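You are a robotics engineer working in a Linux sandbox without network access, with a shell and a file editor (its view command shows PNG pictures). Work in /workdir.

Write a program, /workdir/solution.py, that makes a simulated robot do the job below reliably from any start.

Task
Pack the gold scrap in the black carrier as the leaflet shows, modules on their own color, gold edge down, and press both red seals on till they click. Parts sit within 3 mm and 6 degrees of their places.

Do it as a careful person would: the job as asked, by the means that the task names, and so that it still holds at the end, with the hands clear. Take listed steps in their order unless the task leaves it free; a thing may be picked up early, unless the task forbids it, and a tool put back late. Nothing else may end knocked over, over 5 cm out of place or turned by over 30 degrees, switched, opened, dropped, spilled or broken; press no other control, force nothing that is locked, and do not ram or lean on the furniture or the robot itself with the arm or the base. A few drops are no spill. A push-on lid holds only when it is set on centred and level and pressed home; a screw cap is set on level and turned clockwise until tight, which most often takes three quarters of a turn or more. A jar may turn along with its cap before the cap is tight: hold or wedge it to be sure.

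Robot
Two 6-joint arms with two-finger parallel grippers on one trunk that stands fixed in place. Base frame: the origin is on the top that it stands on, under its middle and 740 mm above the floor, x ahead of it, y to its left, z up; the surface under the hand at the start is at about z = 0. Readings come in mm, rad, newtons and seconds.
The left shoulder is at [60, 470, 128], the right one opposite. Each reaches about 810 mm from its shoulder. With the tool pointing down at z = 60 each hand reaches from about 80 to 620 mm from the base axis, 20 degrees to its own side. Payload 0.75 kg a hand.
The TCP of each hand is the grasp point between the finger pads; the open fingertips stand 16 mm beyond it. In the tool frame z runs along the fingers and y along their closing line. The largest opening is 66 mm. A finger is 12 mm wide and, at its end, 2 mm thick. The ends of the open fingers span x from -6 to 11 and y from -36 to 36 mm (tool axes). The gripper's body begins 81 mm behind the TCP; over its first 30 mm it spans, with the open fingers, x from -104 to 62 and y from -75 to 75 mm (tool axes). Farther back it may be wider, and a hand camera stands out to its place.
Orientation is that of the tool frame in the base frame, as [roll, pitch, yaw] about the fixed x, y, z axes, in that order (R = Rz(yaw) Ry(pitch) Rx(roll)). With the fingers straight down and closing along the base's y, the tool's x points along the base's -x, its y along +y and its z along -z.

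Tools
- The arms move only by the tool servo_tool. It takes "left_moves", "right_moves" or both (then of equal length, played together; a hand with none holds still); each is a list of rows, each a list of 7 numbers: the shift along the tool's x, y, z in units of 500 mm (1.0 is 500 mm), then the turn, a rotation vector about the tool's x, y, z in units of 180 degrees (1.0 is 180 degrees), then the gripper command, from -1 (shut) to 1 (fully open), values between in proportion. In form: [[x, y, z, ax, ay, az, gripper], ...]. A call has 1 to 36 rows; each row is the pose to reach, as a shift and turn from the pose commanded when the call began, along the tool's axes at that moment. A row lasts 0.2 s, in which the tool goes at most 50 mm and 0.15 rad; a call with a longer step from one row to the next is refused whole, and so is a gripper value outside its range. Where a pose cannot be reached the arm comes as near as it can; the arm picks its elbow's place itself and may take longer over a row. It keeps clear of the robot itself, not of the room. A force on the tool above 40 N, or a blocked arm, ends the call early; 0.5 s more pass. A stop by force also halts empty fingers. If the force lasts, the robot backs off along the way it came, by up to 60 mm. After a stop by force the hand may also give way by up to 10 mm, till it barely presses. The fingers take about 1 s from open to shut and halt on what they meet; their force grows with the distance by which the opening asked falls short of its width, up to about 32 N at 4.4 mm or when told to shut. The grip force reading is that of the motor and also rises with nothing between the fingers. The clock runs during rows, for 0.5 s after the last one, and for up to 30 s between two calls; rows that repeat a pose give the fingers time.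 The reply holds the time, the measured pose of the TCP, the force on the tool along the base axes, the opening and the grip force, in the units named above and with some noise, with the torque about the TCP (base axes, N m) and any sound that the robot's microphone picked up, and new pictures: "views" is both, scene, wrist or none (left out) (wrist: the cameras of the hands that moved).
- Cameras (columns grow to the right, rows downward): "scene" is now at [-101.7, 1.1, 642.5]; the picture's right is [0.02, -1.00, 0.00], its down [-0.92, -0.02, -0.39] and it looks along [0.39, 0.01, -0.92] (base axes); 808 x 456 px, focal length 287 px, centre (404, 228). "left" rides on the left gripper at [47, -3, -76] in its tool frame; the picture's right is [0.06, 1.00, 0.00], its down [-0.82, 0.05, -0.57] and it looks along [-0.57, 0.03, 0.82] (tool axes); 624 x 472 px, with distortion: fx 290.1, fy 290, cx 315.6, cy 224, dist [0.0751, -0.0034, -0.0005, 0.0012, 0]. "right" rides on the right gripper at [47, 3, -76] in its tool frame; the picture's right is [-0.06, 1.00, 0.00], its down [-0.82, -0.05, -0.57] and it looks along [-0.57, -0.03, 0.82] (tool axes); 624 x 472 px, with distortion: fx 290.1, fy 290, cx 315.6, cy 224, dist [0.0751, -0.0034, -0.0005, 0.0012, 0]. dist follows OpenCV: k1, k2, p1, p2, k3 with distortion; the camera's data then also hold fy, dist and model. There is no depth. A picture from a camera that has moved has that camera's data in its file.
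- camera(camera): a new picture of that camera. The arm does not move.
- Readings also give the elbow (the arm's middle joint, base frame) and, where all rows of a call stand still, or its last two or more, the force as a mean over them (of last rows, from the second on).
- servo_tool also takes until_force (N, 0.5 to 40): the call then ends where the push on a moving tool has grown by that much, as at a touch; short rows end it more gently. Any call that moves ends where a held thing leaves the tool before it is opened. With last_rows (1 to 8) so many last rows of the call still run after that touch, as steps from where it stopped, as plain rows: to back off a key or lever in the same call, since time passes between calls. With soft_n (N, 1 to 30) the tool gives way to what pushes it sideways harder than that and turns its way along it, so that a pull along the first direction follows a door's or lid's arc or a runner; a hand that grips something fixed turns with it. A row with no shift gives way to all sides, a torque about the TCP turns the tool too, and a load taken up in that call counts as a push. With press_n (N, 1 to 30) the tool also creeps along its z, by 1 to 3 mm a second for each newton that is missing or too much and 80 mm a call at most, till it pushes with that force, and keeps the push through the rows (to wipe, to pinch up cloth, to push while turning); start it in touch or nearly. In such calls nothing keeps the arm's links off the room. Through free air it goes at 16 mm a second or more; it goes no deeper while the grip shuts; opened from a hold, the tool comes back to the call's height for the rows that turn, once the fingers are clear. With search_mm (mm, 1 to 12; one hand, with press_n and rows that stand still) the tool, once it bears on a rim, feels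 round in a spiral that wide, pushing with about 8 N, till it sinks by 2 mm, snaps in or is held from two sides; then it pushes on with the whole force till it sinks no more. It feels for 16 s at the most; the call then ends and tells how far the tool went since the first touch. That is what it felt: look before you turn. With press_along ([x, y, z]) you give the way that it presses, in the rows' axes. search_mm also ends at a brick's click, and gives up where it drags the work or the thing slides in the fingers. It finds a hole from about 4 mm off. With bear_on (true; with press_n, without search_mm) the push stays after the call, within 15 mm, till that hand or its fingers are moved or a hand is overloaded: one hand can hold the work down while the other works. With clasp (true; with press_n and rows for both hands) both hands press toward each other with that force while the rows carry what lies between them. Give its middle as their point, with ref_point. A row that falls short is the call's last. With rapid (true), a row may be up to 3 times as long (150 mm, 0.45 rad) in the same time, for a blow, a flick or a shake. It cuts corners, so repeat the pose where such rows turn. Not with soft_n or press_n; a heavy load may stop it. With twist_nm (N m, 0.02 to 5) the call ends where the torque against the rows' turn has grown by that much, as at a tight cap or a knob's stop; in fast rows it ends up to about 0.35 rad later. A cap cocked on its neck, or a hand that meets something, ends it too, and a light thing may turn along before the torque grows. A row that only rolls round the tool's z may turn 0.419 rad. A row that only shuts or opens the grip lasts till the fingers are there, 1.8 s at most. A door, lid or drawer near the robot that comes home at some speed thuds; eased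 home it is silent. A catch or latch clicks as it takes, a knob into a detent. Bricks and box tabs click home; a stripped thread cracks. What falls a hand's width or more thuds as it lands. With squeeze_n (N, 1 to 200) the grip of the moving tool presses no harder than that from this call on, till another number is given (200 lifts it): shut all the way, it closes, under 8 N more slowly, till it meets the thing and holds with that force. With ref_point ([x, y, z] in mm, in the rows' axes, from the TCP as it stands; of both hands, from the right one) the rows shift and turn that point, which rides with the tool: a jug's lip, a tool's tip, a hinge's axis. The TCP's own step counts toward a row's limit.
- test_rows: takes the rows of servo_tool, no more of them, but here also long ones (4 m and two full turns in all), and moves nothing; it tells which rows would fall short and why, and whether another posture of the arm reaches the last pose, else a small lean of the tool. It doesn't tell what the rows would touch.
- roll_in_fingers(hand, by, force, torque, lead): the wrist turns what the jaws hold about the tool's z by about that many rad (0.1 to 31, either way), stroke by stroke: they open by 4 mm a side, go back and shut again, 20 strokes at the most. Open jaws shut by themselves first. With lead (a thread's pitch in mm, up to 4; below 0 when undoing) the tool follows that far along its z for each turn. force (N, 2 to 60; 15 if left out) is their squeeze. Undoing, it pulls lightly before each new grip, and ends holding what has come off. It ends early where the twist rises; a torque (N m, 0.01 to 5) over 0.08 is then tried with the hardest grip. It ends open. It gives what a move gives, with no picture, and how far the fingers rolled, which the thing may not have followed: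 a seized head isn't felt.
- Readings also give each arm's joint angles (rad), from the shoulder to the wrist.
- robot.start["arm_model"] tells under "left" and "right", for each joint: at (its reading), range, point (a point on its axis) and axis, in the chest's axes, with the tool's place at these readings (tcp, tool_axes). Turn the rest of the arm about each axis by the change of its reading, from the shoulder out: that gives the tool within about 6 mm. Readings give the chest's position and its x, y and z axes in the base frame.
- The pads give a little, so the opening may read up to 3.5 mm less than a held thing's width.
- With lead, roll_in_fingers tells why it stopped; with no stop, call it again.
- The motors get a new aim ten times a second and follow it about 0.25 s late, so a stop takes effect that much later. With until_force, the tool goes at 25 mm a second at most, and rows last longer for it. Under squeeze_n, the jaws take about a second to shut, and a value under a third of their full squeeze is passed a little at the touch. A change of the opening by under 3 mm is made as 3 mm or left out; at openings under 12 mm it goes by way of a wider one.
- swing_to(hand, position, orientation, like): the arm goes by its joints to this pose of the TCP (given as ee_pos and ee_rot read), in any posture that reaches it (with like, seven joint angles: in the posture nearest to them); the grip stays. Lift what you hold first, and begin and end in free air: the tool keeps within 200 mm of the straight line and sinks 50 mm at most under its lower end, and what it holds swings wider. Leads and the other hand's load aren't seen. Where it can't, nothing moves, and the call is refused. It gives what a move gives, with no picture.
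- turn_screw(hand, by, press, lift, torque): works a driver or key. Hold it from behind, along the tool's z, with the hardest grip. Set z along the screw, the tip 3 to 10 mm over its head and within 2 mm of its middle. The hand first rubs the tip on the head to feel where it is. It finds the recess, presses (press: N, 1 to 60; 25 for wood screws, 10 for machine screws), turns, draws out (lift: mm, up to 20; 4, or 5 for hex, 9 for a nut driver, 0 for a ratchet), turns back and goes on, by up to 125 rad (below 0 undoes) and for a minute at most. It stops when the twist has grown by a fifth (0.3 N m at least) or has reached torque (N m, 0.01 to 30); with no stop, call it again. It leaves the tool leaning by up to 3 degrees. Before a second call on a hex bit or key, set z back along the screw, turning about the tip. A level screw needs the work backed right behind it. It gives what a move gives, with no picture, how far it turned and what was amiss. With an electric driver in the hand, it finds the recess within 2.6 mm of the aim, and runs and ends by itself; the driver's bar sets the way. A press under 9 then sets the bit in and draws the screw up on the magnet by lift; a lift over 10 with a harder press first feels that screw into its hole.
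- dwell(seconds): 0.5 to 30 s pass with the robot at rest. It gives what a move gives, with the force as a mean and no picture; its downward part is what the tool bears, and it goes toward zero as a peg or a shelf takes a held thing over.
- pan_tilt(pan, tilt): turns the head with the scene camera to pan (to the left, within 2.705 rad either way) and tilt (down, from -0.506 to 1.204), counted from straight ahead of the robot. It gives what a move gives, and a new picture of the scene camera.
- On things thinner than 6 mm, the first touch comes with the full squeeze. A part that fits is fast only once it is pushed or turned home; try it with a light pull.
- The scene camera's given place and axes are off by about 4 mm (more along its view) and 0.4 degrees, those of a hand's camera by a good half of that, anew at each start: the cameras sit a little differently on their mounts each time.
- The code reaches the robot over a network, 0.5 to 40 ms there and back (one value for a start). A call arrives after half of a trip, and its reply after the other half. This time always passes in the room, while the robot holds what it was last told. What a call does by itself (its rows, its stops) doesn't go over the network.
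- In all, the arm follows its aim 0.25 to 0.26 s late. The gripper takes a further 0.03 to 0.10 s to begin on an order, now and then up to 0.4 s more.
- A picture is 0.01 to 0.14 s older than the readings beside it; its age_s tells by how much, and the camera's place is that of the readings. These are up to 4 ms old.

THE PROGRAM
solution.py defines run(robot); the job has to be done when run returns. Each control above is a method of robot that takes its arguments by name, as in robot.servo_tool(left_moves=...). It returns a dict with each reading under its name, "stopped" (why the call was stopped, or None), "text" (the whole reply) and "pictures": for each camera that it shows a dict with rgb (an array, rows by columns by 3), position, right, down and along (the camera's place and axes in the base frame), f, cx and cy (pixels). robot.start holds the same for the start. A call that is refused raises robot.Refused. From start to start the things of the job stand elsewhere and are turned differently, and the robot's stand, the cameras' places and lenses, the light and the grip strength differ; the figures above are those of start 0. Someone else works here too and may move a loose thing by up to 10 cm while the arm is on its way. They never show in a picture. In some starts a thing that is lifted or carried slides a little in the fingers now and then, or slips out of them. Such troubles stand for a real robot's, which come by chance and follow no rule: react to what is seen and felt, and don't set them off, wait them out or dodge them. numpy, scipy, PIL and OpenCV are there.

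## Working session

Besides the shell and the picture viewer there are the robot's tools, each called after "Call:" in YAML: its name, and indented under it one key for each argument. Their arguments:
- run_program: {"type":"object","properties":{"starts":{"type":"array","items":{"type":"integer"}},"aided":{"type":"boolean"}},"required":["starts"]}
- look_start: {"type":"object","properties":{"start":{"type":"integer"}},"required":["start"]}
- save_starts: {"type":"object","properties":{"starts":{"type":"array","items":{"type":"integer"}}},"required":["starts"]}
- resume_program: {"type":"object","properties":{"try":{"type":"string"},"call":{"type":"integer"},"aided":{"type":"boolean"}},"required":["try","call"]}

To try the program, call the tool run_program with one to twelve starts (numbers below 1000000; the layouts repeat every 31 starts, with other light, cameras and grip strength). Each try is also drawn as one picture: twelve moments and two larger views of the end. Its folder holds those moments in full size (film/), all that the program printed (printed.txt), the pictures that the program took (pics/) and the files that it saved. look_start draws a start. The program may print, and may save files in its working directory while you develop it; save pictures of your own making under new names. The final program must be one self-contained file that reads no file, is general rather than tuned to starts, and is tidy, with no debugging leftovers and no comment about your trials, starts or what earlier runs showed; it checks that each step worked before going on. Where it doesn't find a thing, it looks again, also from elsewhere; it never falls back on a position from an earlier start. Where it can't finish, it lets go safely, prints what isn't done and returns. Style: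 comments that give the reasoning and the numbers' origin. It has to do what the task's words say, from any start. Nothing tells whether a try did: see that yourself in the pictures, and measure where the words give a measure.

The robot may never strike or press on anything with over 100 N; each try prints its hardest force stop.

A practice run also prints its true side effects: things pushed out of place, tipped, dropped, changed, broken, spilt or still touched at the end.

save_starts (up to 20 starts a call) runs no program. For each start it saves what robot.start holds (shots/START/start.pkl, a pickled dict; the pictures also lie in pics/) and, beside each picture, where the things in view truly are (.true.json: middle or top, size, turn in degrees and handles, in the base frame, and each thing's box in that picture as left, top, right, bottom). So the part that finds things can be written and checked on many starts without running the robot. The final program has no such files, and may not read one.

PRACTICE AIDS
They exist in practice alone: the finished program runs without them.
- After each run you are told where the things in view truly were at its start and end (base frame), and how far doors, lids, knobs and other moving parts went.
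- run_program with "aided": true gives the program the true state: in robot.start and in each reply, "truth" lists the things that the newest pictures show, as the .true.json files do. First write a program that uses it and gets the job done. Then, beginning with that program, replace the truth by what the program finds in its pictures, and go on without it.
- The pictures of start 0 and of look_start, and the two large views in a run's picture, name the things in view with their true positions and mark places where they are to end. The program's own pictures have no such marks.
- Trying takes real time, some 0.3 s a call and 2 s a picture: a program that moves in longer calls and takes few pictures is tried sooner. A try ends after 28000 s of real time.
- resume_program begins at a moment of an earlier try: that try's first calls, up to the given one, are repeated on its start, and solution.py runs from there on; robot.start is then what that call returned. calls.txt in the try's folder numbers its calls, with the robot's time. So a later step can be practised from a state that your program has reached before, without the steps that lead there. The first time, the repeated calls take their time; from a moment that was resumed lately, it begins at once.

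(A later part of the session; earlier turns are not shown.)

```bash
cd /workdir && cat src/s1_math.py src/s2_shapes.py
```

```text
"""Pack the gold scrap: modules, chips, keeper bar, lid and seals, in the leaflet's order.

The arms' readings are off by millimetres and degrees while the seats leave
about 1 mm of play, so nothing is placed by the readings alone.  Edge models of
the things are fitted to every picture, and one Kalman filter estimates both
where the things are and how far each joint's reading is off.

Units are mm, rad and N.  A pose is a 4x4 matrix.
"""
import contextlib
import functools
import itertools

import cv2
import numpy as np
from scipy.ndimage import gaussian_filter1d, maximum_filter
from scipy.spatial.distance import cdist
from scipy.spatial.transform import Rotation

# ----------------------------------------------------------------------------
# Poses
# ----------------------------------------------------------------------------
EYE = np.eye(4)
UP = np.array([0.0, 0, 1])
DEG = np.pi / 180


def pose(rot=EYE[:3, :3], pos=(0, 0, 0)):
    T = np.eye(4)
    T[:3, :3], T[:3, 3] = rot, pos
    return T


def shift(x=0.0, y=0.0, z=0.0):
    return pose(pos=(x, y, z))


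def turn(axis, angle):
    """A turn about the x (0), y (1) or z (2) axis."""
    T = np.eye(4)
    i, j = (axis + 1) % 3, (axis + 2) % 3
    T[i, i] = T[j, j] = np.cos(angle)
    T[j, i] = np.sin(angle)
    T[i, j] = -T[j, i]
    return T


def inv(T):
    return pose(T[:3, :3].T, -T[:3, :3].T @ T[:3, 3])


def apply(T, points):
    return np.asarray(points, float) @ T[:3, :3].T + T[:3, 3]


def rotvec(T):
    sine = np.array([T[2, 1] - T[1, 2], T[0, 2] - T[2, 0], T[1, 0] - T[0, 1]]) / 2
    angle = np.arctan2(norm(sine), (T[0, 0] + T[1, 1] + T[2, 2] - 1) / 2)
    return sine / np.sinc(angle / np.pi) if angle < 3 else Rotation.from_matrix(T[:3, :3]).as_rotvec()


def nudged(T, d):
    """T shifted by d[:3] and turned by d[3:] about its own origin, both in its parent's axes."""
    return pose(cv2.Rodrigues(np.array(d[3:], float))[0] @ T[:3, :3], T[:3, 3] + d[:3])


def gap(A, B):
    """The nudge that takes B to A."""
    return np.r_[A[:3, 3] - B[:3, 3], rotvec(A[:3, :3] @ B[:3, :3].T)]


def raised(T, height):
    return shift(z=height) @ T


def flattened(T):
    """T set level on the table."""
    return shift(*T[:2, 3]) @ turn(2, np.arctan2(T[1, 0], T[0, 0]))


def norm(v):
    return np.linalg.norm(v, axis=-1)


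def unit(v):
    return v / (norm(v)[..., None] + 1e-12)


# ----------------------------------------------------------------------------
# Arm kinematics (link lengths and joint ranges as robot.start["arm_model"] gives them)
# ----------------------------------------------------------------------------
DOWN = turn(1, np.pi)               # fingers down, hand camera on the robot's side
UPPER_ARM = np.array([60.0, 0, 300])
FOREARM, HAND = 300.0, 199.74
JOINT_MIN = np.array([-3.0, -1.75, 0.45, -3.0, 0.25, -3.0])  # elbow and wrist are kept off
JOINT_MAX = np.array([3.0, 1.18, 3.05, 3.0, 2.15, 3.0])      # their singular, straight poses


def forward(shoulder, q):
    upper = turn(2, q[0]) @ turn(1, q[1])
    fore = upper @ shift(*UPPER_ARM) @ turn(1, q[2]) @ shift(z=FOREARM)
    return shift(*shoulder) @ fore @ turn(2, q[3]) @ turn(1, q[4]) @ turn(2, q[5]) @ shift(z=HAND)


def inverse(shoulder, T):
    """Elbow-up joint angles for a tool pose; out of reach, those of the stretched arm."""
    wrist = T[:3, 3] - T[:3, 2] * HAND - shoulder
    upper, bend = norm(UPPER_ARM), np.arctan2(UPPER_ARM[0], UPPER_ARM[2])
    elbow = np.arccos(np.clip((wrist @ wrist - upper ** 2 - FOREARM ** 2) / (2 * upper * FOREARM), -1, 1))
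    q0 = np.arctan2(wrist[1], wrist[0])
    q1 = (np.arctan2(norm(wrist[:2]), wrist[2]) - bend
          - np.arctan2(FOREARM * np.sin(elbow), upper + FOREARM * np.cos(elbow)))
    q2 = elbow + bend
    M = (turn(2, q0) @ turn(1, q1 + q2))[:3, :3].T @ T[:3, :3]
    return np.array([q0, q1, q2, np.arctan2(M[1, 2], M[0, 2]), np.arccos(np.clip(M[2, 2], -1, 1)),
                     np.arctan2(M[2, 1], -M[2, 0])])


# ----------------------------------------------------------------------------
# What the things look like (sizes measured in close-up pictures)
# ----------------------------------------------------------------------------
# A tint weighs log(R), log(G), log(B) so that it falls across a thing's edge, from inside to
# outside.  Weights that sum to zero do not respond to shading or to shadows.
DARK = np.array([-1, -1, -1]) / 3
LIGHT = -DARK
GREEN = np.array([-0.8, 1.0, -0.2])
BLUE = np.array([-0.8, -0.2, 1.0])
PURPLE = np.array([0.8, -1.4, 0.6])
GOLD = np.array([0.7, 0.3, -1.0])
GREY = np.array([-0.5, 0.2, 0.9])
PINK = np.array([0.8, -1.0, 0.2])
RED = np.array([1.0, -1.0, 0.0])
WHITE = np.array([-0.4, 0.0, 1.2])


def rectangle(x, y, half_x, half_y):
    return np.array([x, y]) + np.array([[1, -1], [1, 1], [-1, 1], [-1, -1]]) * [half_x, half_y]


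def circle(x, y, radius, sides=24):
    a = 2 * np.pi * np.arange(sides) / sides
    return np.array([x, y]) + radius / np.cos(np.pi / sides) ** 0.5 * np.c_[np.cos(a), np.sin(a)]


def rounded(z0, z1, radius, bottom=True):
    """The (inset, height) profile of a side whose edges are rounded off."""
    a = np.linspace(0, np.pi / 2, 4)
    low = [(radius * (1 - s), z0 + radius * (1 - c)) for s, c in zip(np.sin(a), np.cos(a))]
    high = [(radius * (1 - c), z1 - radius * (1 - s)) for s, c in zip(np.sin(a), np.cos(a))]
    return (low if bottom else [(0, z0)]) + high


class Shape:
    """Solid boxes, which hide and obstruct, and sample points along the edges that show."""

    def __init__(self, colour=None, anchor=(0, 0, 0), blob=0, extent=0, period=360, spread=0.1, contrast=0.3):
        # For searches: a patch of this colour, about blob wide, lies round the anchor.  The outline
        # reaches extent from there, repeats after period degrees and stands out by contrast.
        self.colour, self.anchor, self.blob, self.extent = colour, np.array(anchor, float), blob, extent
        self.period, self.spread, self.contrast = period, np.array([spread, spread, 0.3]), contrast
        self.boxes = np.zeros((0, 6))      # middle and half size
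        self.samples = np.zeros((0, 19))   # point, tangent, both faces' normals, outward, tint, line
        self.lines = 0

    def box(self, x, y, half_x, half_y, z0, z1):
        self.boxes = np.vstack([self.boxes, [x, y, (z0 + z1) / 2, half_x, half_y, (z1 - z0) / 2]])

    def edge(self, a, b, normal_1, normal_2, out, tint, step, frame=EYE):
        """An edge shows where just one of its two faces is turned to the camera."""
        a, b = np.array(a, float), np.array(b, float)
        count = max(1, int(round(norm(b - a) / step)))
        points = a + ((np.arange(count) + 1) / (count + 1))[:, None] * (b - a)
        axes = np.array([unit(b - a), normal_1, normal_2, unit(np.array(out, float))]) @ frame[:3, :3].T
        rest = np.tile(np.r_[axes.ravel(), tint, self.lines], (count, 1))
        self.samples = np.vstack([self.samples, np.c_[apply(frame, points), rest]])

    def prism(self, corners, profile, tint, step=3.0, frame=EYE):
        """The outline of a convex body; with a profile of one point, of a flat patch."""
        profile = np.array(profile, float)
        rise = np.diff(profile, axis=0)
        slopes = np.vstack([[0, -1], unit(np.c_[rise[:, 1], rise[:, 0]]), [0, 1]])
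        along = unit(np.roll(corners, -1, 0) - corners)
        sides = np.c_[along[:, 1], -along[:, 0]]
        for i, side in enumerate(sides):
            a, b = corners[i], corners[(i + 1) % len(corners)]
            for (inset, z), below, above in zip(profile, slopes, slopes[1:]):
                n1, n2 = np.r_[side * below[0], below[1]], np.r_[side * above[0], above[1]]
                self.edge(np.r_[a - inset * side, z], np.r_[b - inset * side, z], n1, n2,
                          n1 + n2 + 1e-3 * np.r_[side, 0], tint, step, frame)
            if profile[-1, 1] - profile[0, 1] > 6 and (len(corners) > 4 or len(profile) == 2):
                n1, n2 = np.r_[sides[i - 1], 0], np.r_[side, 0]
                self.edge(np.r_[a, profile[0, 1]], np.r_[a, profile[-1, 1]], n1, n2, n1 + n2, tint, step, frame)
            self.lines += len(corners) == 4 or i % 6 == 5

    def patch(self, corners, z, tint, step=3.0, frame=EYE):
        self.prism(corners, [(0, z)], tint, step, frame)

    def surface(self, step=5.0):
        """Points all over the solid boxes, for clearance checks."""
        parts = []
        for box in self.boxes:
            axes = [np.linspace(-1, 1, int(np.ceil(2 * h / step)) + 1) for h in box[3:]]
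            grid = np.stack(np.meshgrid(*axes), -1).reshape(-1, 3)
            parts.append(box[:3] + grid[abs(grid).max(1) == 1] * box[3:])
        return np.vstack(parts)


# The carrier's frame: the origin under its middle, x toward the chips.
FLOOR = 8.0
SLOT_X = -100.0 + 20 * np.arange(6)     # three green stripes, then three blue ones
SLOT_TOP, SLOT_END = 26.0, 67.5
PAD_X = {"large chip": 48.0, "small chip": 99.0}
PAD_Y, PAD_TOP, GUIDE_TOP = 38.0, 13.45, 19.0
CHIP_HALF = {"large chip": 24.5, "small chip": 17.5}
BAR_X, HOLE_X, POST_TOP = -50.0, 63.0, 52.0
STUD_X, STUD_TOP, SEAL_SEAT = 152.0, 24.5, 13.2
MODULES = ("green module", "blue module")
MODULE_HALF, MODULE_HEIGHT, PITCH = 66.6, 30.0, 15.75    # its eight packages are PITCH apart
PINS, PLATE_TOP = 3.3, 7.1              # heights on a chip
BAR_HEIGHT, SEAL_HEIGHT, SEAL_RADIUS = 15.6, 16.6, 8.6
LID_TOP, HANDLE_TOP, TAB_TOP = 56.0, 74.0, 4.0
RACK_Y, RACK_FLOOR = -65.0 + 26 * np.arange(6), 8.0
PEDESTAL_TOP = 16.0                     # the chips wait on foam blocks
LEAFLET_LEAN = 30 * DEG
TABLE_X, TABLE_Y = (-80, 720), 720      # as far as either arm can work


# Each shape's colour, used to seed searches, is (log R/G, log B/G, log brightness) less the table's.
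def carrier_shape():
    s = Shape((-0.10, 0.21, -0.76), (0, 0, FLOOR), 250, 190, 360, 0.06)
    s.box(0, 0, 168, 84, 0, FLOOR)
    s.prism(rectangle(0, 0, 168, 84), rounded(0, FLOOR, 2.0), DARK, 6)
    for i, x in enumerate(SLOT_X):
        s.patch(rectangle(x, 0, 6.05, 50), FLOOR, GREEN if i < 3 else BLUE, 4)
    for side in (-1, 1):
        s.box(BAR_X, side * 63.5, 62, 7.5, FLOOR, SLOT_TOP)
        s.box(BAR_X + side * HOLE_X, 0, 3, 3, FLOOR, POST_TOP)
        s.box(side * STUD_X, 0, 4, 4, FLOOR, STUD_TOP)
        for kind, tint in (("large chip", PURPLE), ("small chip", LIGHT)):
            x, half = PAD_X[kind], CHIP_HALF[kind]
            s.box(x, side * PAD_Y, half - 6, half - 6, FLOOR, PAD_TOP)
            s.patch(rectangle(x, side * PAD_Y, half - 6, half - 6), PAD_TOP, tint)
            for cx, cy in rectangle(x, side * PAD_Y, half - 1.25, half - 1.25):
                s.box(cx, cy, 4.75, 4.75, FLOOR, GUIDE_TOP)
    return s


def rack_shape():
    """The wooden rack with its modules in it."""
    s = Shape((0.05, -0.02, -0.7), (0, 0, RACK_FLOOR), 150, 105, 180, 0.1)
    s.box(0, 0, 72, 79, 0, RACK_FLOOR)
    s.prism(rectangle(0, 0, 72, 79), [(0, 0), (0, RACK_FLOOR)], DARK, 8)
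    for side in (-1, 1):
        s.box(side * 55, 0, 6, 79, RACK_FLOOR, 20)
    for y in RACK_Y:
        s.prism(rectangle(0, y, MODULE_HALF, 1.3), [(0, RACK_FLOOR), (0, RACK_FLOOR + MODULE_HEIGHT)], DARK, 8)
    return s


def module_shape(tint, colour):
    s = Shape(colour, (0, 0, MODULE_HEIGHT), 18, 67, 180, 0.22, 0.4)
    s.box(0, 0, MODULE_HALF, 0.65, 0, MODULE_HEIGHT)
    s.box(0, 0, MODULE_HALF - 6, 1.9, 8, 21)
    lit = (tint + LIGHT) / 2
    for end in (-1, 1):     # from above, only the rim's ends tell where along its length it is
        s.edge((end * MODULE_HALF, -0.6, MODULE_HEIGHT), (end * MODULE_HALF, 0.6, MODULE_HEIGHT),
               (-end * 0.5, 0, 0.87), (0, 0, 0), (end, 0, 0), tint, 0.4)
        s.lines += 1
    for side in (-1, 1):
        for end in (-1, 1):
            a, b = (0, side * 0.65, MODULE_HEIGHT), (end * MODULE_HALF, side * 0.65, MODULE_HEIGHT)
            s.edge(a, b, UP, (0, side, 0), (0, side, 0), tint, 4)
            s.edge(a, b, -UP, (0, side, 0), (0, side, 0), lit, 6)
            s.lines += 1

        def mark(start, end, depth, out, tint, step):
            # The glossy face mirrors its surroundings when seen more than 60 degrees off its normal.
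            s.edge((start[0], side * depth, start[1]), (end[0], side * depth, end[1]),
                   (0, side * 0.87, -0.5), (0, 0, 0), out, tint, step)

        for end in (-1, 1):
            mark((end * MODULE_HALF, 6), (end * MODULE_HALF, MODULE_HEIGHT), 0, (end, 0, 0), tint, 3)
            s.lines += 1
        mark((-64, 5.1), (64, 5.1), 0.7, UP, GOLD, 6)
        s.lines += 1
        for x in PITCH * np.arange(-3.5, 4):    # the black packages
            mark((x - 5.5, 21), (x + 5.5, 21), 0.65, -UP, lit, 11)
            mark((x - 5.5, 8), (x - 5.5, 21), 1.3, (1, 0, 0), lit, 13)
            mark((x + 5.5, 8), (x + 5.5, 21), 1.3, (-1, 0, 0), lit, 13)
        s.lines += 1
    return s


def chip_shape(half, tint, profile):
    s = Shape((0.13, -0.29, -0.40), (0, 0, 8), half, 1.4 * half, 90, 0.08, 0.2)
    s.box(0, 0, half, half, PINS, PLATE_TOP)
    s.box(0, 0, half - 2, half - 2, 0, PINS)
    s.prism(rectangle(0, 0, half, half), profile, tint)
    s.prism(rectangle(0, 0, 0.547 * half, 0.547 * half), [(0, PLATE_TOP), (0, 8)], GOLD, 2.5)
    return s


def bar_shape():
    s = Shape((0.52, 0.34, -0.40), (0, 0, BAR_HEIGHT), 100, 70, 180, 0.2)
    s.box(0, 0, 70, 7.9, 0, BAR_HEIGHT)
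    s.prism(rectangle(0, 0, 70, 7.9), [(0, 0), (0, BAR_HEIGHT)], PINK)
    for side in (-1, 1):
        s.patch(circle(side * HOLE_X, 0, 3.75, 12), BAR_HEIGHT, DARK)
    return s


def lid_shape():
    s = Shape((-0.04, 0.10, -0.35), (0, 0, LID_TOP), 170, 170, 180, 0.05)
    s.box(0, 0, 130, 79, 0, LID_TOP)
    s.box(0, 0, 35, 9, LID_TOP, HANDLE_TOP)
    s.prism(rectangle(0, 0, 34.7, 8.9), rounded(LID_TOP - 1.5, HANDLE_TOP, 3.0), DARK)
    for side in (-1, 1):
        s.box(side * 148, 0, 18, 16, 0, TAB_TOP)
        s.prism(rectangle(side * 148, 0, 18, 16.1), [(0, 0), (0, TAB_TOP)], DARK)
    return s


def seal_shape():
    s = Shape((1.13, 0.07, -0.74), (0, 0, 0.7 * SEAL_HEIGHT), 20, 15, 1, 0.3, 0.7)
    s.box(0, 0, SEAL_RADIUS - 1, SEAL_RADIUS - 1, 0, SEAL_HEIGHT)
    s.prism(circle(0, 0, SEAL_RADIUS), [(0, 0), (0, SEAL_HEIGHT)], RED, 2.5)
    return s


def leaflet_shape():
    """A board that leans back; the origin is the middle of its front edge on the table."""
    s = Shape((-0.06, 0.13, 0.06), (15, 0, 30), 400, 230, 150, 0.05, 0.15)
    for z in range(0, 265, 15):
        front = (z + 5) * np.tan(LEAFLET_LEAN)
        s.box((front + 195) / 2, 0, (195 - front) / 2, 211, z, z + 15)
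    face = turn(1, LEAFLET_LEAN - np.pi / 2)
    for side in (-1, 1):
        s.edge((0, side * 210, 0), (160, side * 210, 0), (0, 0, 1), (0, 0, -1), (0, side, 0), WHITE, 5, face)
        s.lines += 1
    s.edge((0, -210, 0), (0, 210, 0), (0, 0, 1), (0, 0, -1), (-1, 0, 0), WHITE, 10, face)
    return s


# One finger's outline as the hand camera sees it, in the tool frame with y from the finger's pad.
FINGER = np.array([[18.29, 24.11, -34.79], [7.95, 2.0, 16.0], [7.95, -0.05, 16.0], [-1.7, -0.1, 16.0],
                   [-28.52, 7.43, -57.33]])
TIP = np.array([3.0, 0, 16])            # the middle between the fingertips
OPEN = 66.0


def fingers_shape():
    """The open fingers' sharp edges: they tell how the hand camera really sits on its mount."""
    s = Shape()
    for side in (-1, 1):
        for a, b, out in (((16.8, 20.96, -27.5), (8.77, 3.72, 12.5), (1, 0, 1)),
                          ((7.9, -0.01, 16.0), (2.6, -0.08, 15.95), (0, -1, 0)),
                          ((-3.64, 0.46, 10.5), (-25.95, 6.71, -50.3), (0, -1, 0))):
            a, b = (np.array([a, b]) + (0, OPEN / 2, 0)) * (1, side, 1)
            s.edge(a, b, (0, 0, 1), (0, 0, -1), np.multiply(out, (1, side, 1)), DARK, norm(b - a) / 20)
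            s.lines += 1
    return s


SHAPES = {"carrier": carrier_shape(),
          "green module": module_shape(GREEN, (-0.55, -0.20, -0.9)),
          "blue module": module_shape(BLUE, (-0.35, 0.55, -0.8)),
          "large chip": chip_shape(CHIP_HALF["large chip"], PURPLE, [(0, PINS), (0, PLATE_TOP)]),
          "small chip": chip_shape(CHIP_HALF["small chip"], GREY, [(0, PLATE_TOP)]),    # its sides look black
          "bar": bar_shape(), "lid": lid_shape(), "seal": seal_shape(),
          "rack": rack_shape(), "leaflet": leaflet_shape(), "fingers": fingers_shape()}
```

```bash
cd /workdir && cat src/s3_vision.py
```

```text
# ----------------------------------------------------------------------------
# Estimation
# ----------------------------------------------------------------------------
# Standard deviations of a pose: x, y, z, then turns about x, y, z.
RESTING = np.array([6, 6, 0.2, 0.001, 0.001, 0.08])     # on a level support, place roughly known
LEVEL = np.array([8, 8, 8, 0.005, 0.005, 0.08])         # the same at an unknown height
PROPPED = np.array([6, 6, 6, 0.2, 0.2, 0.2])            # may lie askew
PUSHED = np.array([6, 6, 0, 0, 0, 0.08])                # added when a thing may have been moved
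FIXED = np.full(6, 1e-4)
CHANCE = 0.3        # so much of a wrong outline meets edges by chance; what is hidden counts as much


class Filter:
    """One Gaussian over all unknowns, which come in blocks of six."""

    def __init__(self, like=None):
        self.x, self.P = (like.x.copy(), like.P.copy()) if like else (np.zeros(0), np.zeros((0, 0)))

    def add(self, sigma):
        block = np.arange(6) + len(self.x)
        self.x, self.P = np.pad(self.x, (0, 6)), np.pad(self.P, (0, 6))
        self.loosen(block, sigma)
        return block

    def loosen(self, block, sigma):
        """Add doubt: six deviations, or rows that each give one direction."""
        rows = np.diag(sigma) if np.ndim(sigma) == 1 else sigma
        self.P[np.ix_(block, block)] += rows.T @ rows

    def forget(self, block, sigma, keep=0.0):
        self.x[block] *= keep
        self.P[block] *= keep
        self.P[:, block] *= keep
        self.loosen(block, np.multiply(sigma, np.sqrt(1 - keep ** 2)))

    def accept(self, fit):
        prior = self.P[np.ix_(fit.active, fit.active)]
        gain = np.linalg.solve(prior, self.P[fit.active]).T
        self.x = self.x + gain @ (fit.x - self.x)[fit.active]
        self.P = self.P - gain @ (prior - fit.covariance) @ gain.T
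        self.P = (self.P + self.P.T) / 2


class Thing:
    """Something with a shape, on the table or riding on a parent (an arm or the carrier)."""

    def __init__(self, kalman, kind, T, sigma=RESTING, parent=None):
        self.kalman, self.kind, self.shape = kalman, kind, SHAPES[kind]
        self.block = kalman.add(sigma)
        self.base, self.parent = T, parent
        self.packed = self.lost = self.clicked = False

    def put(self, T, sigma, parent=None):
        self.base, self.parent = T, parent
        self.kalman.forget(self.block, sigma)

    def local(self, x=None):
        return nudged(self.base, (self.kalman.x if x is None else x)[self.block])

    def world(self, x=None):
        return self.local(x) if self.parent is None else self.parent.world(x) @ self.local(x)

    def centre(self, x=None):
        return apply(self.world(x), self.shape.boxes[0, :3])

    def unknowns(self):
        return self.block if self.parent is None else np.r_[self.block, self.parent.unknowns()]


def hidden(points, eye, boxes, grow):
    """Which points have one of the boxes between them and the eye."""
    ray = eye - points
    ray[abs(ray) < 1e-9] = 1e-9
    half = boxes[:, 3:] + grow
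    a = (boxes[:, :3] - half - points[:, None]) / ray[:, None]
    b = (boxes[:, :3] + half - points[:, None]) / ray[:, None]
    enter, leave = np.minimum(a, b).max(2), np.maximum(a, b).min(2)
    return ((enter < leave) & (leave * norm(ray)[:, None] > 3) & (enter < 1)).any(1)


def camera_pose(picture):
    axes = np.array([picture["right"], picture["down"], picture["along"]]).T
    return pose(Rotation.from_matrix(axes).as_matrix(), picture["position"])


class View:
    """A picture, the camera's pose as a function of the unknowns, and the hands that may be in the way."""

    def __init__(self, picture, placed, unknowns, hands=()):
        self.hands = list(hands)
        self.rgb = picture["rgb"].astype(np.float32)
        self.focal = np.array([picture["f"], picture.get("fy", picture["f"])])
        self.centre = np.array([picture["cx"], picture["cy"]])
        self.dist = picture.get("dist", np.zeros(5))
        self.world, self.unknowns = placed, unknowns
        self.free = np.ones(self.rgb.shape[:2], np.uint8)

    def project(self, points):
        xy = points[..., :2] / np.maximum(points[..., 2:], 1)
        x, y = xy[..., 0], xy[..., 1]
        k1, k2, p1, p2 = self.dist[:4]
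        r = np.minimum(x * x + y * y, 6)
        skew = np.stack([2 * p1 * x * y + p2 * (r + 2 * x * x), p1 * (r + 2 * y * y) + 2 * p2 * x * y], -1)
        return (xy * (1 + k1 * r + k2 * r * r)[..., None] + skew) * self.focal + self.centre

    def sample(self, image, uv, border=cv2.BORDER_REPLICATE):
        return cv2.remap(image, np.clip(uv, -1e4, 1e4).astype(np.float32), None, cv2.INTER_LINEAR, borderMode=border)

    def logs(self, blur):
        return np.log(cv2.GaussianBlur(self.rgb, (0, 0), blur) + 8)

    def mask_fingers(self, mount, width):
        for side in (-1, 1):
            outline = np.vstack([np.linspace(a, b, 12) for a, b in zip(FINGER, FINGER[1:])])
            outline = np.vstack([[27, 60, -44], [27, 14, -44], outline])
            uv = self.project(apply(inv(mount), (outline + (0, width / 2, 0)) * (1, side, 1)))
            far = self.centre[0] + side * 700
            polygon = np.vstack([[far, uv[0, 1]], uv, [uv[-1, 0], 700], [far, 700]])
            cv2.fillPoly(self.free, [np.round(polygon).astype(np.int32)], 0)
        self.free = cv2.erode(self.free, np.ones((7, 7), np.uint8))

    def outline(self, shape, X, others=(), masked=True):
        """The edge samples that should show at pose X in the camera's frame; pixels; outward normals."""
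        rows = shape.samples
        eye = inv(X)[:3, 3]
        back = eye - rows[:, :3]
        rows = rows[((rows[:, 6:9] * back).sum(1) > 0) != ((rows[:, 9:12] * back).sum(1) > 0)]
        points = apply(X, rows[:, :3])
        uv = self.project(points)
        size = np.array(self.free.shape[::-1])
        keep = (points[:, 2] > 20) & (uv > 3).all(1) & (uv < size - 4).all(1)
        if masked:
            pixel = np.clip(np.round(uv).astype(int), 0, size - 1)
            keep &= self.free[pixel[:, 1], pixel[:, 0]] > 0
        if keep.any() and len(shape.boxes):
            keep[keep] = ~hidden(rows[keep, :3], eye, shape.boxes, -0.4)
        for Y, boxes in others:
            if keep.any():
                keep[keep] = ~hidden(apply(inv(Y), points[keep]), inv(Y)[:3, 3], boxes, 0.6)
        rows, uv = rows[keep], uv[keep]
        along = unit(self.project(apply(X, rows[:, :3] + 0.05 * rows[:, 3:6])) - uv)
        normal = np.c_[along[:, 1], -along[:, 0]]
        out = self.project(apply(X, rows[:, :3] + 0.05 * rows[:, 12:15])) - uv
        return rows, uv, normal * np.sign((out * normal).sum(1))[:, None]

    def edges(self, uv, normal, tint, reach):
        """How far along each normal the tint falls most, in pixels, and by how much it falls."""
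        steps = np.arange(-reach - 4, reach + 4.1, 0.5)
        line = uv[:, None] + steps[:, None] * normal[:, None]
        along = np.c_[-normal[:, 1], normal[:, 0]][:, None]
        profile = sum(self.sample(self.rgb, line + d * along) for d in (-1.3, 0, 1.3)) / 3
        smooth = gaussian_filter1d(profile, 1.5, axis=1)
        level = (np.log(smooth + 8) * tint[:, None]).sum(2)
        fall = np.minimum(level[:, 5:-11] - level[:, 11:-5], 1.0) * (1 - 0.3 * (steps[8:-8] / reach) ** 2)
        i, k = np.arange(len(uv)), fall.argmax(1) + 8
        # The logarithm would pull a blurred edge to its darker side, so the fine place comes
        # from the plain colour difference between the two sides.
        contrast = smooth[i, k - 4] - smooth[i, k + 4]
        slope = -(gaussian_filter1d(profile, 1.6, axis=1, order=1) * contrast[:, None]).sum(2)
        near = k[:, None] + np.arange(-3, 4)
        k = near[i, slope[i[:, None], near].argmax(1)]
        a, b, c = slope[i, k - 1], slope[i, k], slope[i, k + 1]
        fine = np.clip(0.5 * (a - c) / np.minimum(a - 2 * b + c, -1e-6), -1, 1)
        return steps[k] + 0.5 * fine, fall.max(1) * ((b >= a) & (b >= c))

    def table_colour(self):
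        logs, valid, _ = self.from_above(np.array([330.0, 0, 0]), 400, 8)
        logs = logs[valid] if valid.sum() > 50 else np.log(self.rgb[::8, ::8] + 8).reshape(-1, 3)
        colours = np.c_[logs[:, 0] - logs[:, 1], logs[:, 2] - logs[:, 1], logs.mean(1)]
        colours = colours[colours[:, 2] >= np.median(colours[:, 2])]    # the table is bright,
        colours = colours[colours[:, 1] <= np.median(colours[:, 1])]    # and yellower than paper or the lid
        return np.median(colours, 0)

    def from_above(self, middle, radius, cell):
        """The picture laid out on the level plane through middle: log colours, validity, points."""
        span = np.arange(-int(radius / cell), int(radius / cell) + 1) * cell
        grid = middle + np.stack([*np.meshgrid(span, span), np.zeros((len(span),) * 2)], -1)
        points = apply(inv(self.world()), grid)
        uv = self.project(points)
        blur = 0.5 * cell * self.focal[0] / norm(middle - self.world()[:3, 3])
        colours = self.sample(cv2.GaussianBlur(self.rgb, (0, 0), max(blur, 0.5)), uv)
        valid = (self.sample(self.free, uv, cv2.BORDER_CONSTANT) > 0) & (points[..., 2] > 20)
        return np.log(colours + 8), valid, grid


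class Fit:
    """The unknowns that best explain a thing's edges in a picture, given what was known before."""

    def __init__(self, kalman, view, thing, around, guess=None):
        self.view, self.thing, self.x = view, thing, kalman.x.copy()
        self.active = np.unique(np.r_[view.unknowns, thing.unknowns()])
        self.prior_x, self.covariance = kalman.x[self.active], kalman.P[np.ix_(self.active, self.active)]
        self.prior = np.linalg.inv(self.covariance)
        self.hits = self.share = self.evidence = self.expected = self.surprise = 0
        if guess is not None:
            self.solve(*view.outline(thing.shape, inv(view.world()) @ guess), 1000)
        # From a guess or from a wide search, edges are sought ever closer (in pixels).
        for reach in (None, 4, 3, 2, 2) if guess is None else (10, 7, 5, 4, 3, 2, 2):
            others = [(inv(view.world(self.x)) @ t.world(self.x), t.shape.boxes)
                      for t in around + view.hands if t is not thing]
            rows, uv, normal = view.outline(thing.shape, self.relative(self.x), others, thing.kind != "fingers")
            self.expected = len(rows)
            if len(rows) < 6:
                return
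            if reach is None:
                every = len(rows) // 130 + 1
                self.search(rows[::every], uv[::every], normal[::every], self.unclaimed(around))
                continue
            offset, fall = view.edges(uv, normal, rows[:, 15:18], reach)
            clear = fall > 0.06             # about three times the grain of a dim picture
            miss = self.solve(rows[clear], (uv + offset[:, None] * normal)[clear], normal[clear], reach)
        hit = abs(miss) < 0.9
        self.hits = int(hit.sum())
        self.share = self.hits / (self.expected + 3)    # a mere scrap of outline counts less
        line = rows[:, 18].astype(int)                  # in the evidence, short and long lines weigh alike
        self.evidence = (np.minimum(fall, 0.3) / 0.3 / np.bincount(line)[line])[clear][hit].sum()
        self.evidence -= CHANCE * len(set(line))
        moved = self.x[self.active] - self.prior_x
        self.surprise = np.sqrt(moved @ self.prior @ moved)

    def unclaimed(self, around):
        """Where the picture's edges may be this thing's: not on the fingers, nor on the next module's rim."""
        free = self.view.free | (self.thing.kind == "fingers")
        for other in around:
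            if other is not self.thing and other.kind in MODULES and self.thing.kind in MODULES:
                rim = np.linspace((-MODULE_HALF, 0, MODULE_HEIGHT), (MODULE_HALF, 0, MODULE_HEIGHT), 12)
                rim = apply(inv(self.view.world(self.x)) @ other.world(self.x), rim)
                cv2.polylines(free, [np.round(self.view.project(rim[rim[:, 2] > 20])).astype(np.int32)], False, 0, 7)
        return free

    def search(self, rows, uv, normal, free):
        """Try poses all over the filter's doubt, breed from those that lie on edges, and keep the best."""
        chain, X = self.chain(), self.relative(self.x)
        doubt = chain @ self.covariance @ chain.T
        root = np.linalg.cholesky(doubt + 1e-14 * np.eye(6))
        pixels = self.misses(rows, uv, normal)[1] @ root        # how far one deviation moves each sample
        if norm(pixels).max() < 1:
            return
        line = rows[:, 18].astype(int)
        weight = np.bincount(line)[line] ** -0.5
        points, random = rows[:, :3] @ X[:3, :3].T, np.random.default_rng(0)
        tries = np.vstack([np.zeros(6), 1.4 * random.normal(size=(1500, 6))])
        for blur in (2.4, 1.6, 1.0, 0.7):
            d = tries @ root.T
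            turned = np.einsum("nij,kj->nki", Rotation.from_rotvec(d[:, 3:]).as_matrix(), points)
            at = self.view.project(turned + (X[:3, 3] + d[:, :3])[:, None])
            logs, step = self.view.logs(blur), 1.5 * blur * normal
            fall = ((self.view.sample(logs, at - step) - self.view.sample(logs, at + step)) * rows[:, 15:18]).sum(2)
            merit = (np.clip(fall / 0.3, 0, 1) - CHANCE) * self.view.sample(free, at, cv2.BORDER_CONSTANT)
            # Three deviations from the expected pose must be paid for with a tenth of the outline.
            score = merit @ weight / weight.sum() - (tries ** 2).sum(1) / 90
            best = tries[np.argsort(-score)[:20]]
            spread = np.linalg.cholesky(np.linalg.inv(4 * np.eye(6) + pixels.T @ pixels / len(rows) / (blur / 2) ** 2))
            tries = np.vstack([best, np.repeat(best, 25, 0) + random.normal(size=(500, 6)) @ spread.T])
        self.x[self.active] += self.covariance @ chain.T @ np.linalg.solve(doubt, root @ best[0])

    def relative(self, x):
        return inv(self.view.world(x)) @ self.thing.world(x)

    def chain(self):
        """How the thing's pose before the camera changes with each unknown."""
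        X = self.relative(self.x)
        return np.array([gap(self.relative(self.x + d), X) for d in np.eye(len(self.x))[self.active] * 1e-5]).T * 1e5

    def misses(self, rows, uv, normal):
        """How far the model's edges lie beyond the found ones, and how that changes with the pose."""
        X = self.relative(self.x)
        points = apply(X, rows[:, :3])
        miss = ((self.view.project(points) - uv) * normal).sum(1)
        by_point = np.stack([((self.view.project(points + d) - uv) * normal).sum(1) - miss
                             for d in np.eye(3) * 1e-3], 1) * 1e3
        return miss, np.c_[by_point, np.cross(points - X[:3, 3], by_point)]

    def solve(self, rows, uv, normal, reach):
        chain = self.chain()
        line = rows[:, 18].astype(int)
        # Grain is 0.3 px a sample; light and blur shift a whole line by some 0.25 px.
        variance = 0.3 ** 2 + 0.25 ** 2 * np.bincount(line, minlength=1)[line]
        for tighter in (1, 2, 3, 4):
            miss, jacobian = self.misses(rows, uv, normal)
            jacobian = jacobian @ chain
            weight = 1 / (1 + (miss * tighter / (1.5 * reach)) ** 2) ** 2 / variance
            self.covariance = np.linalg.inv(self.prior + jacobian.T @ (jacobian * weight[:, None]))
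            self.x[self.active] -= self.covariance @ (self.prior @ (self.x[self.active] - self.prior_x)
                                                      + jacobian.T @ (weight * miss))
        return miss


def seeds(view, shape, height, middle, radius, around):
    """Where, on the level plane at this height, the shape's colour is densest; the best first."""
    cell = 2.0
    logs, valid, grid = view.from_above(np.r_[middle[:2], height], radius, cell)
    valid &= (grid[..., 0] > TABLE_X[0]) & (grid[..., 0] < TABLE_X[1]) & (abs(grid[..., 1]) < TABLE_Y)
    colours = np.stack([logs[..., 0] - logs[..., 1], logs[..., 2] - logs[..., 1], logs.mean(2)], -1)
    off = (colours - view.table_colour() - shape.colour) / shape.spread
    size = max(3, int(shape.blob / cell))
    density = cv2.GaussianBlur(np.exp(-0.5 * (off ** 2).sum(2)) * valid, (0, 0), size / 3.5)
    peaks = (density == maximum_filter(density, size // 2 + 1)) & (density > 0.08)
    points = grid[peaks][np.argsort(-density[peaks])]
    eye = view.world()[:3, 3]
    for thing in around:
        back = inv(thing.world())
        points = points[~hidden(apply(back, points), apply(back, eye), thing.shape.boxes, -1.0)]
    return points


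def match(view, shape, seed, turns, radius):
    """Slide the shape's outline, in each of these orientations, round a seed: best (score, pose)."""
    camera = view.world()
    eye = camera[:3, 3]
    cell = max(norm(seed - eye) / view.focal[0], shape.extent / 120, radius / 60)
    reach = int(radius / cell)
    logs, valid, _ = view.from_above(seed, radius + 1.7 * shape.extent + 8 * cell, cell)
    middle, levels, best = len(valid) // 2, {}, (0.0, shift(*seed) @ turns[0] @ shift(*-shape.anchor))

    def window(image, at):
        return image[at[1] - reach:at[1] + reach + 1, at[0] - reach:at[0] + reach + 1]

    def lay(points):
        return (eye + (points - eye) * ((seed[2] - eye[2]) / (points[:, 2] - eye[2]))[:, None] - seed)[:, :2] / cell

    for rotation in turns:
        T = shift(*seed) @ rotation @ shift(*-shape.anchor)
        rows, _, _ = view.outline(shape, inv(camera) @ T, masked=False)
        rows = rows[::len(rows) // 120 + 1]
        at = lay(apply(T, rows[:, :3]))
        along = unit(lay(apply(T, rows[:, :3] + 0.05 * rows[:, 3:6])) - at)
        normal = np.c_[along[:, 1], -along[:, 0]]
        normal *= np.sign(((lay(apply(T, rows[:, :3] + 0.05 * rows[:, 12:15])) - at) * normal).sum(1))[:, None]
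        ends = np.round(np.stack([at - 1.1 * normal, at + 1.8 * normal], 1)).astype(int) + middle
        score = np.zeros((2 * reach + 1,) * 2, np.float32)
        for (inner, outer), tint in zip(np.clip(ends, reach, 2 * middle - reach), rows[:, 15:18]):
            key = tint.tobytes()
            if key not in levels:
                levels[key] = np.where(valid, logs @ tint.astype(np.float32), np.nan) / shape.contrast
            fall = window(levels[key], inner) - window(levels[key], outer)
            score += np.fmin(np.fmax(fall, 0), 1)           # what the fingers hide counts nothing
        row, column = np.unravel_index(score.argmax(), score.shape)
        if score.max() / (len(rows) + 3) > best[0]:
            best = (score.max() / (len(rows) + 3), shift((column - reach) * cell, (row - reach) * cell) @ T)
    return best


def align(view, shape, T, radius, span):
    """The best match within radius of pose T and span degrees about the upright: coarse, then fine."""
    step = min(15.0, 500 / shape.extent)                    # turns the outline's ends by about 9 mm
    for _ in range(2):
        angles = np.arange(-(span // step), span // step + 1) * step * DEG
        turns = [turn(2, a) @ pose(T[:3, :3]) for a in angles]
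        score, T = match(view, shape, apply(T, shape.anchor), turns, radius)
        radius, span, step = 8 + 0.2 * radius, min(span, step), step / 3
    return score, T
```

```bash
cd /workdir && cat src/s4_arms.py
```

```text
# ----------------------------------------------------------------------------
# The arms
# ----------------------------------------------------------------------------
JOINT_ERROR = np.full(6, 0.025)     # readings are off by up to 6 degrees in all, anew at each start
PLAY = np.array([1.0, 1.0, 1.0, 0.004, 0.004, 0.004])       # flex and backlash, which vary with posture
MOUNT_ERROR = np.array([2, 2, 2, 0.003, 0.003, 0.003])
SAG = np.array([0, 0.012, 0.008, 0, 0, 0])                  # shoulder and elbow rest below their aim
# Friction lets each joint stop anywhere within some 4 to 10 mrad of its aim.  Swung out by
# more than twice that and brought back, it always comes from one side and stops repeatably.
SWING = np.array([0.018, 0, 0, 0.025, 0.025, 0.03])
SLACK = np.array([0.004, 0.016, 0.013, 0, 0, 0])            # how far an aim must go back to reverse a joint
ROW_SHIFT, ROW_TURN, ROWS = 40.0, 0.11, 18                  # well inside servo_tool's limits


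class Trouble(Exception):
    """A step did not work; it may be tried again."""


def gripper_balls(width):
    """The gripper as balls (x, y, z, radius) in the tool frame; the radii include some leeway."""
    balls = [(x, y, -93, 24) for x in (-16, 16) for y in range(-60, 61, 20)]                 # rail
    balls += [(48, 0, -81, 21)]                                                              # camera
    balls += [(x, y, z, 24) for x, z in ((-60, -130), (-96, -121)) for y in (-17, 17)]       # bracket
    balls += [(0, 0, z, 50) for z in (-135, -170, -205)]                                     # wrist
    for height in (0, 3, 6, 10, 14, 19, 25, 32, 40, 50, 62, 76):   # the fingers taper to their tips
        half, thick, radius = min(5 + 0.4 * height, 29), min(2 + 0.435 * height, 26), 0.03 * height
        balls += [(TIP[0] + x, side * (width / 2 + y), TIP[2] - height, radius) for side in (-1, 1)
                  for x in np.linspace(-half, half, 4 if height < 12 else 6) for y in (0, thick)]
    return np.array(balls, float)


def gripper_shape(width):
    """The gripper as boxes, for what it hides from the other hand's camera."""
    s = Shape()
    s.box(0, 0, 34, 76, -108, -78)
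    s.box(0, 0, 45, 45, -200, -108)
    for low, high in zip((0, 6, 13, 22, 35, 53), (6, 13, 22, 35, 53, 94)):
        half, thick = min(5 + 0.4 * high, 29), min(2 + 0.435 * high, 26)
        for side in (-1, 1):
            s.box(TIP[0], side * (width + thick - 1) / 2, half, (thick + 1) / 2, TIP[2] - high, TIP[2] - low)
    return s


def moved_balls(T, balls):
    return np.c_[apply(T, balls[:, :3]), balls[:, 3]]


def arm_balls(shoulder, q):
    """Upper arm and forearm, which are about 70 mm thick."""
    upper = shift(*shoulder) @ turn(2, q[0]) @ turn(1, q[1])
    elbow = apply(upper, UPPER_ARM)
    wrist = apply(upper @ shift(*UPPER_ARM) @ turn(1, q[2]), [0, 0, FOREARM])
    return np.c_[np.vstack([np.linspace(shoulder, elbow, 6)[3:], np.linspace(elbow, wrist, 6)[1:]]), np.full(8, 52)]


def strain(q):
    """How awkward a posture is: infinite beyond the joints' ranges, high with the arm stretched."""
    room = np.minimum(q - JOINT_MIN, JOINT_MAX - q)
    if room.min() < 0:
        return np.inf
    return (np.maximum(0, 1 - room / [0.2, 0.2, 0.6, 0.2, 0.2, 0.2]) ** 2) @ [2, 2, 6, 2, 2, 2]


class Arm:
    """One arm.  Poses are true ones; joint angles and aim are in terms of the readings."""

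    def __init__(self, start, call, kalman, side):
        self.call, self.kalman, self.side = call, kalman, side
        self.shoulder = np.add(start["chest position"], start["arm_model"][side]["point"][1])
        self.offsets, self.play, self.mount_error = kalman.add(JOINT_ERROR), kalman.add(PLAY), kalman.add(MOUNT_ERROR)
        self.q = None
        self.read(start)
        self.aim = forward(self.shoulder, self.q)
        self.mount = inv(self.aim) @ camera_pose(start["pictures"][side])
        self.fingers = Thing(kalman, "fingers", EYE, FIXED, self)
        self.opening, self.lead, self.held, self.grasp = OPEN, -SAG, None, None
        self.parked = self.calibrated = False

    def read(self, reply):
        rot = Rotation.from_euler("xyz", reply[self.side + "_ee_rot"]).as_matrix()
        self.locate(pose(rot, reply[self.side + "_ee_pos"]))
        self.width, self.reply = reply[self.side + "_width"], reply
        self.shape = gripper_shape(self.width)

    def locate(self, reading):
        q = inverse(self.shoulder, reading)
        if self.q is not None:
            self.kalman.forget(self.play, PLAY, 0.99 * np.exp(-norm(q - self.q) / 0.5))
        self.q = q

    def world(self, x=None):
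        x = self.kalman.x if x is None else x
        return nudged(forward(self.shoulder, self.q + x[self.offsets]), x[self.play])

    def unknowns(self):
        return np.r_[self.offsets, self.play]

    def camera_mount(self, x=None):
        return self.mount @ nudged(EYE, (self.kalman.x if x is None else x)[self.mount_error])

    def joints(self, T):
        """What the joints read with the tool truly at T."""
        return inverse(self.shoulder, nudged(T, -self.kalman.x[self.play])) - self.kalman.x[self.offsets]

    def balls(self, q, gripper):
        true = q + self.kalman.x[self.offsets]
        return np.vstack([moved_balls(forward(self.shoulder, true), gripper), arm_balls(self.shoulder, true)])

    def work_space(self, T):
        """The room that the arm takes up as it works at T and above."""
        return np.vstack([self.balls(self.joints(raised(T, height)), gripper_balls(OPEN)) for height in (0, 45, 90)])

    def send(self, aims, **options):
        """One servo_tool call through these aims."""
        steps = [inv(self.aim) @ T for T in aims]
        rows = [[*(D[:3, 3] / 500), *(rotvec(D) / np.pi), 2 * self.opening / OPEN - 1] for D in steps]
        self.call("servo_tool", **{self.side + "_moves": np.array(rows).tolist()}, **options)
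        self.aim, self.parked = aims[-1], False
        if self.reply["stopped"] or "press_n" in options:       # the robot then holds the place where it stands
            self.aim = forward(self.shoulder, self.q)
        return self.reply["stopped"]

    def follow(self, path, **options):
        """Move through these joint readings, in as many rows as it takes."""
        q, aims = inverse(self.shoulder, self.aim), []
        for goal in path:
            goal = np.clip(goal + self.lead, JOINT_MIN - 0.03, JOINT_MAX + 0.03)
            ends = [forward(self.shoulder, p) for p in np.linspace(q, goal, 5)]
            steps = np.array([gap(a, b) for a, b in zip(ends, ends[1:])])
            count = int(4 * max(norm(steps[:, :3]).max() / ROW_SHIFT, norm(steps[:, 3:]).max() / ROW_TURN)) + 1
            aims += [forward(self.shoulder, p) for p in np.linspace(q, goal, count + 1)[1:]]
            q = goal
        for i in range(0, len(aims), ROWS):
            stopped = self.send(aims[i:i + ROWS], **options)
            if stopped:
                raise Trouble(f"the {self.side} arm was stopped: {stopped}")

    def glide(self, start, goal, step=3.0):
        """The joint path along a straight line, in rows of step mm."""
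        d = gap(goal, start)
        count = int(np.ceil(max(norm(d[:3]), 100 * norm(d[3:])) / step - 1e-6))
        return [self.joints(nudged(start, d * (i + 1) / count)) for i in range(count)]

    def grip(self, opening):
        self.opening = min(opening, OPEN)
        self.send([self.aim])

    def approach(self, T, away, onward=()):
        """Back off from T, swing every joint to one side, come in slowly and go on along a joint path."""
        far, near = self.joints(shift(*(40 * away)) @ T), shift(*(12 * away)) @ T
        back = [self.joints(shift(*(18 * away)) @ T)] if norm(gap(self.world(), T)[:3]) < 15 else []
        self.follow(back + [far, far + SWING, far + SWING, far, self.joints(near), self.joints(near)]
                    + self.glide(near, T) + list(onward))

    def learn(self, T, gain):
        """Where the joints stop short of T this time, they will the next: lead them by as much."""
        self.lead = self.lead + gain * np.clip(self.joints(T) - self.q, -0.02, 0.02)

    def back_off(self, away, distance):
        """Leave in a straight line the way it came, taking up the joints' slack at once."""
        path = self.glide(self.world(), shift(*(distance * away)) @ self.world(), 10)
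        slack = SLACK * np.clip((path[1] - self.q) / 0.01, -1, 1)
        self.follow([q + slack for q in path])

    def press_down(self, force):
        """Press straight down with so many newtons for two seconds; whether something clicked."""
        self.send([self.aim] * 10, press_n=force, press_along=(self.world()[:3, :3].T @ -UP).tolist())
        return any(line.startswith("heard") and ("snap" in line or "click" in line)
                   for line in self.reply["text"].splitlines())

    def joint_readings(self, q):
        """All seven joints as the robot counts them: the third is fixed, the left arm is mirrored."""
        sign = -1 if self.side == "left" else 1
        return [sign * q[0], q[1], 0.0, q[2], sign * q[3], q[4], sign * q[5]]

    def park_pose(self):
        """Above the arm's own base, where it hides nothing on the table from the scene camera."""
        side = np.sign(self.shoulder[1])
        return shift(self.shoulder[0], self.shoulder[1], 260) @ turn(2, 0.3 * side) @ shift(190) @ DOWN

    def swing(self, T):
        angles = Rotation.from_matrix(T[:3, :3]).as_euler("xyz")
        self.call("swing_to", hand=self.side, position=T[:3, 3].tolist(), orientation=angles.tolist(),
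                  like=np.array(self.joint_readings(inverse(self.shoulder, T))).tolist())
        self.aim = forward(self.shoulder, self.q) if self.reply["stopped"] else T


class Obstacles:
    """The table, the things' boxes and the robot's own parts."""

    def __init__(self, placed_boxes, balls=np.zeros((0, 4))):
        self.balls = balls
        self.rot = np.concatenate([np.tile(T[:3, :3], (len(boxes), 1, 1)) for T, boxes in placed_boxes])
        self.middle = np.vstack([apply(T, boxes[:, :3]) for T, boxes in placed_boxes])
        self.half = np.vstack([boxes[:, 3:] for _, boxes in placed_boxes])

    def clearance(self, balls, enough=20.0):
        points, radii = balls[:, :3], balls[:, 3]
        least = min(enough, (points[:, 2] - radii).min())
        reach = np.einsum("nij,nj->ni", abs(self.rot), self.half) + enough
        near = (abs(points[:, None] - self.middle) < reach + radii[:, None, None]).all(2)
        i, n = near.nonzero()
        if len(i):
            out = abs(np.einsum("kij,ki->kj", self.rot[n], points[i] - self.middle[n])) - self.half[n]
            least = min(least, (norm(np.maximum(out, 0)) + np.minimum(out.max(1), 0) - radii[i]).min())
        if len(self.balls):
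            least = min(least, ball_clearance(balls, self.balls))
        return least


def ball_clearance(a, b):
    return (cdist(a[:, :3], b[:, :3]) - a[:, 3:] - b[:, 3]).min()
```

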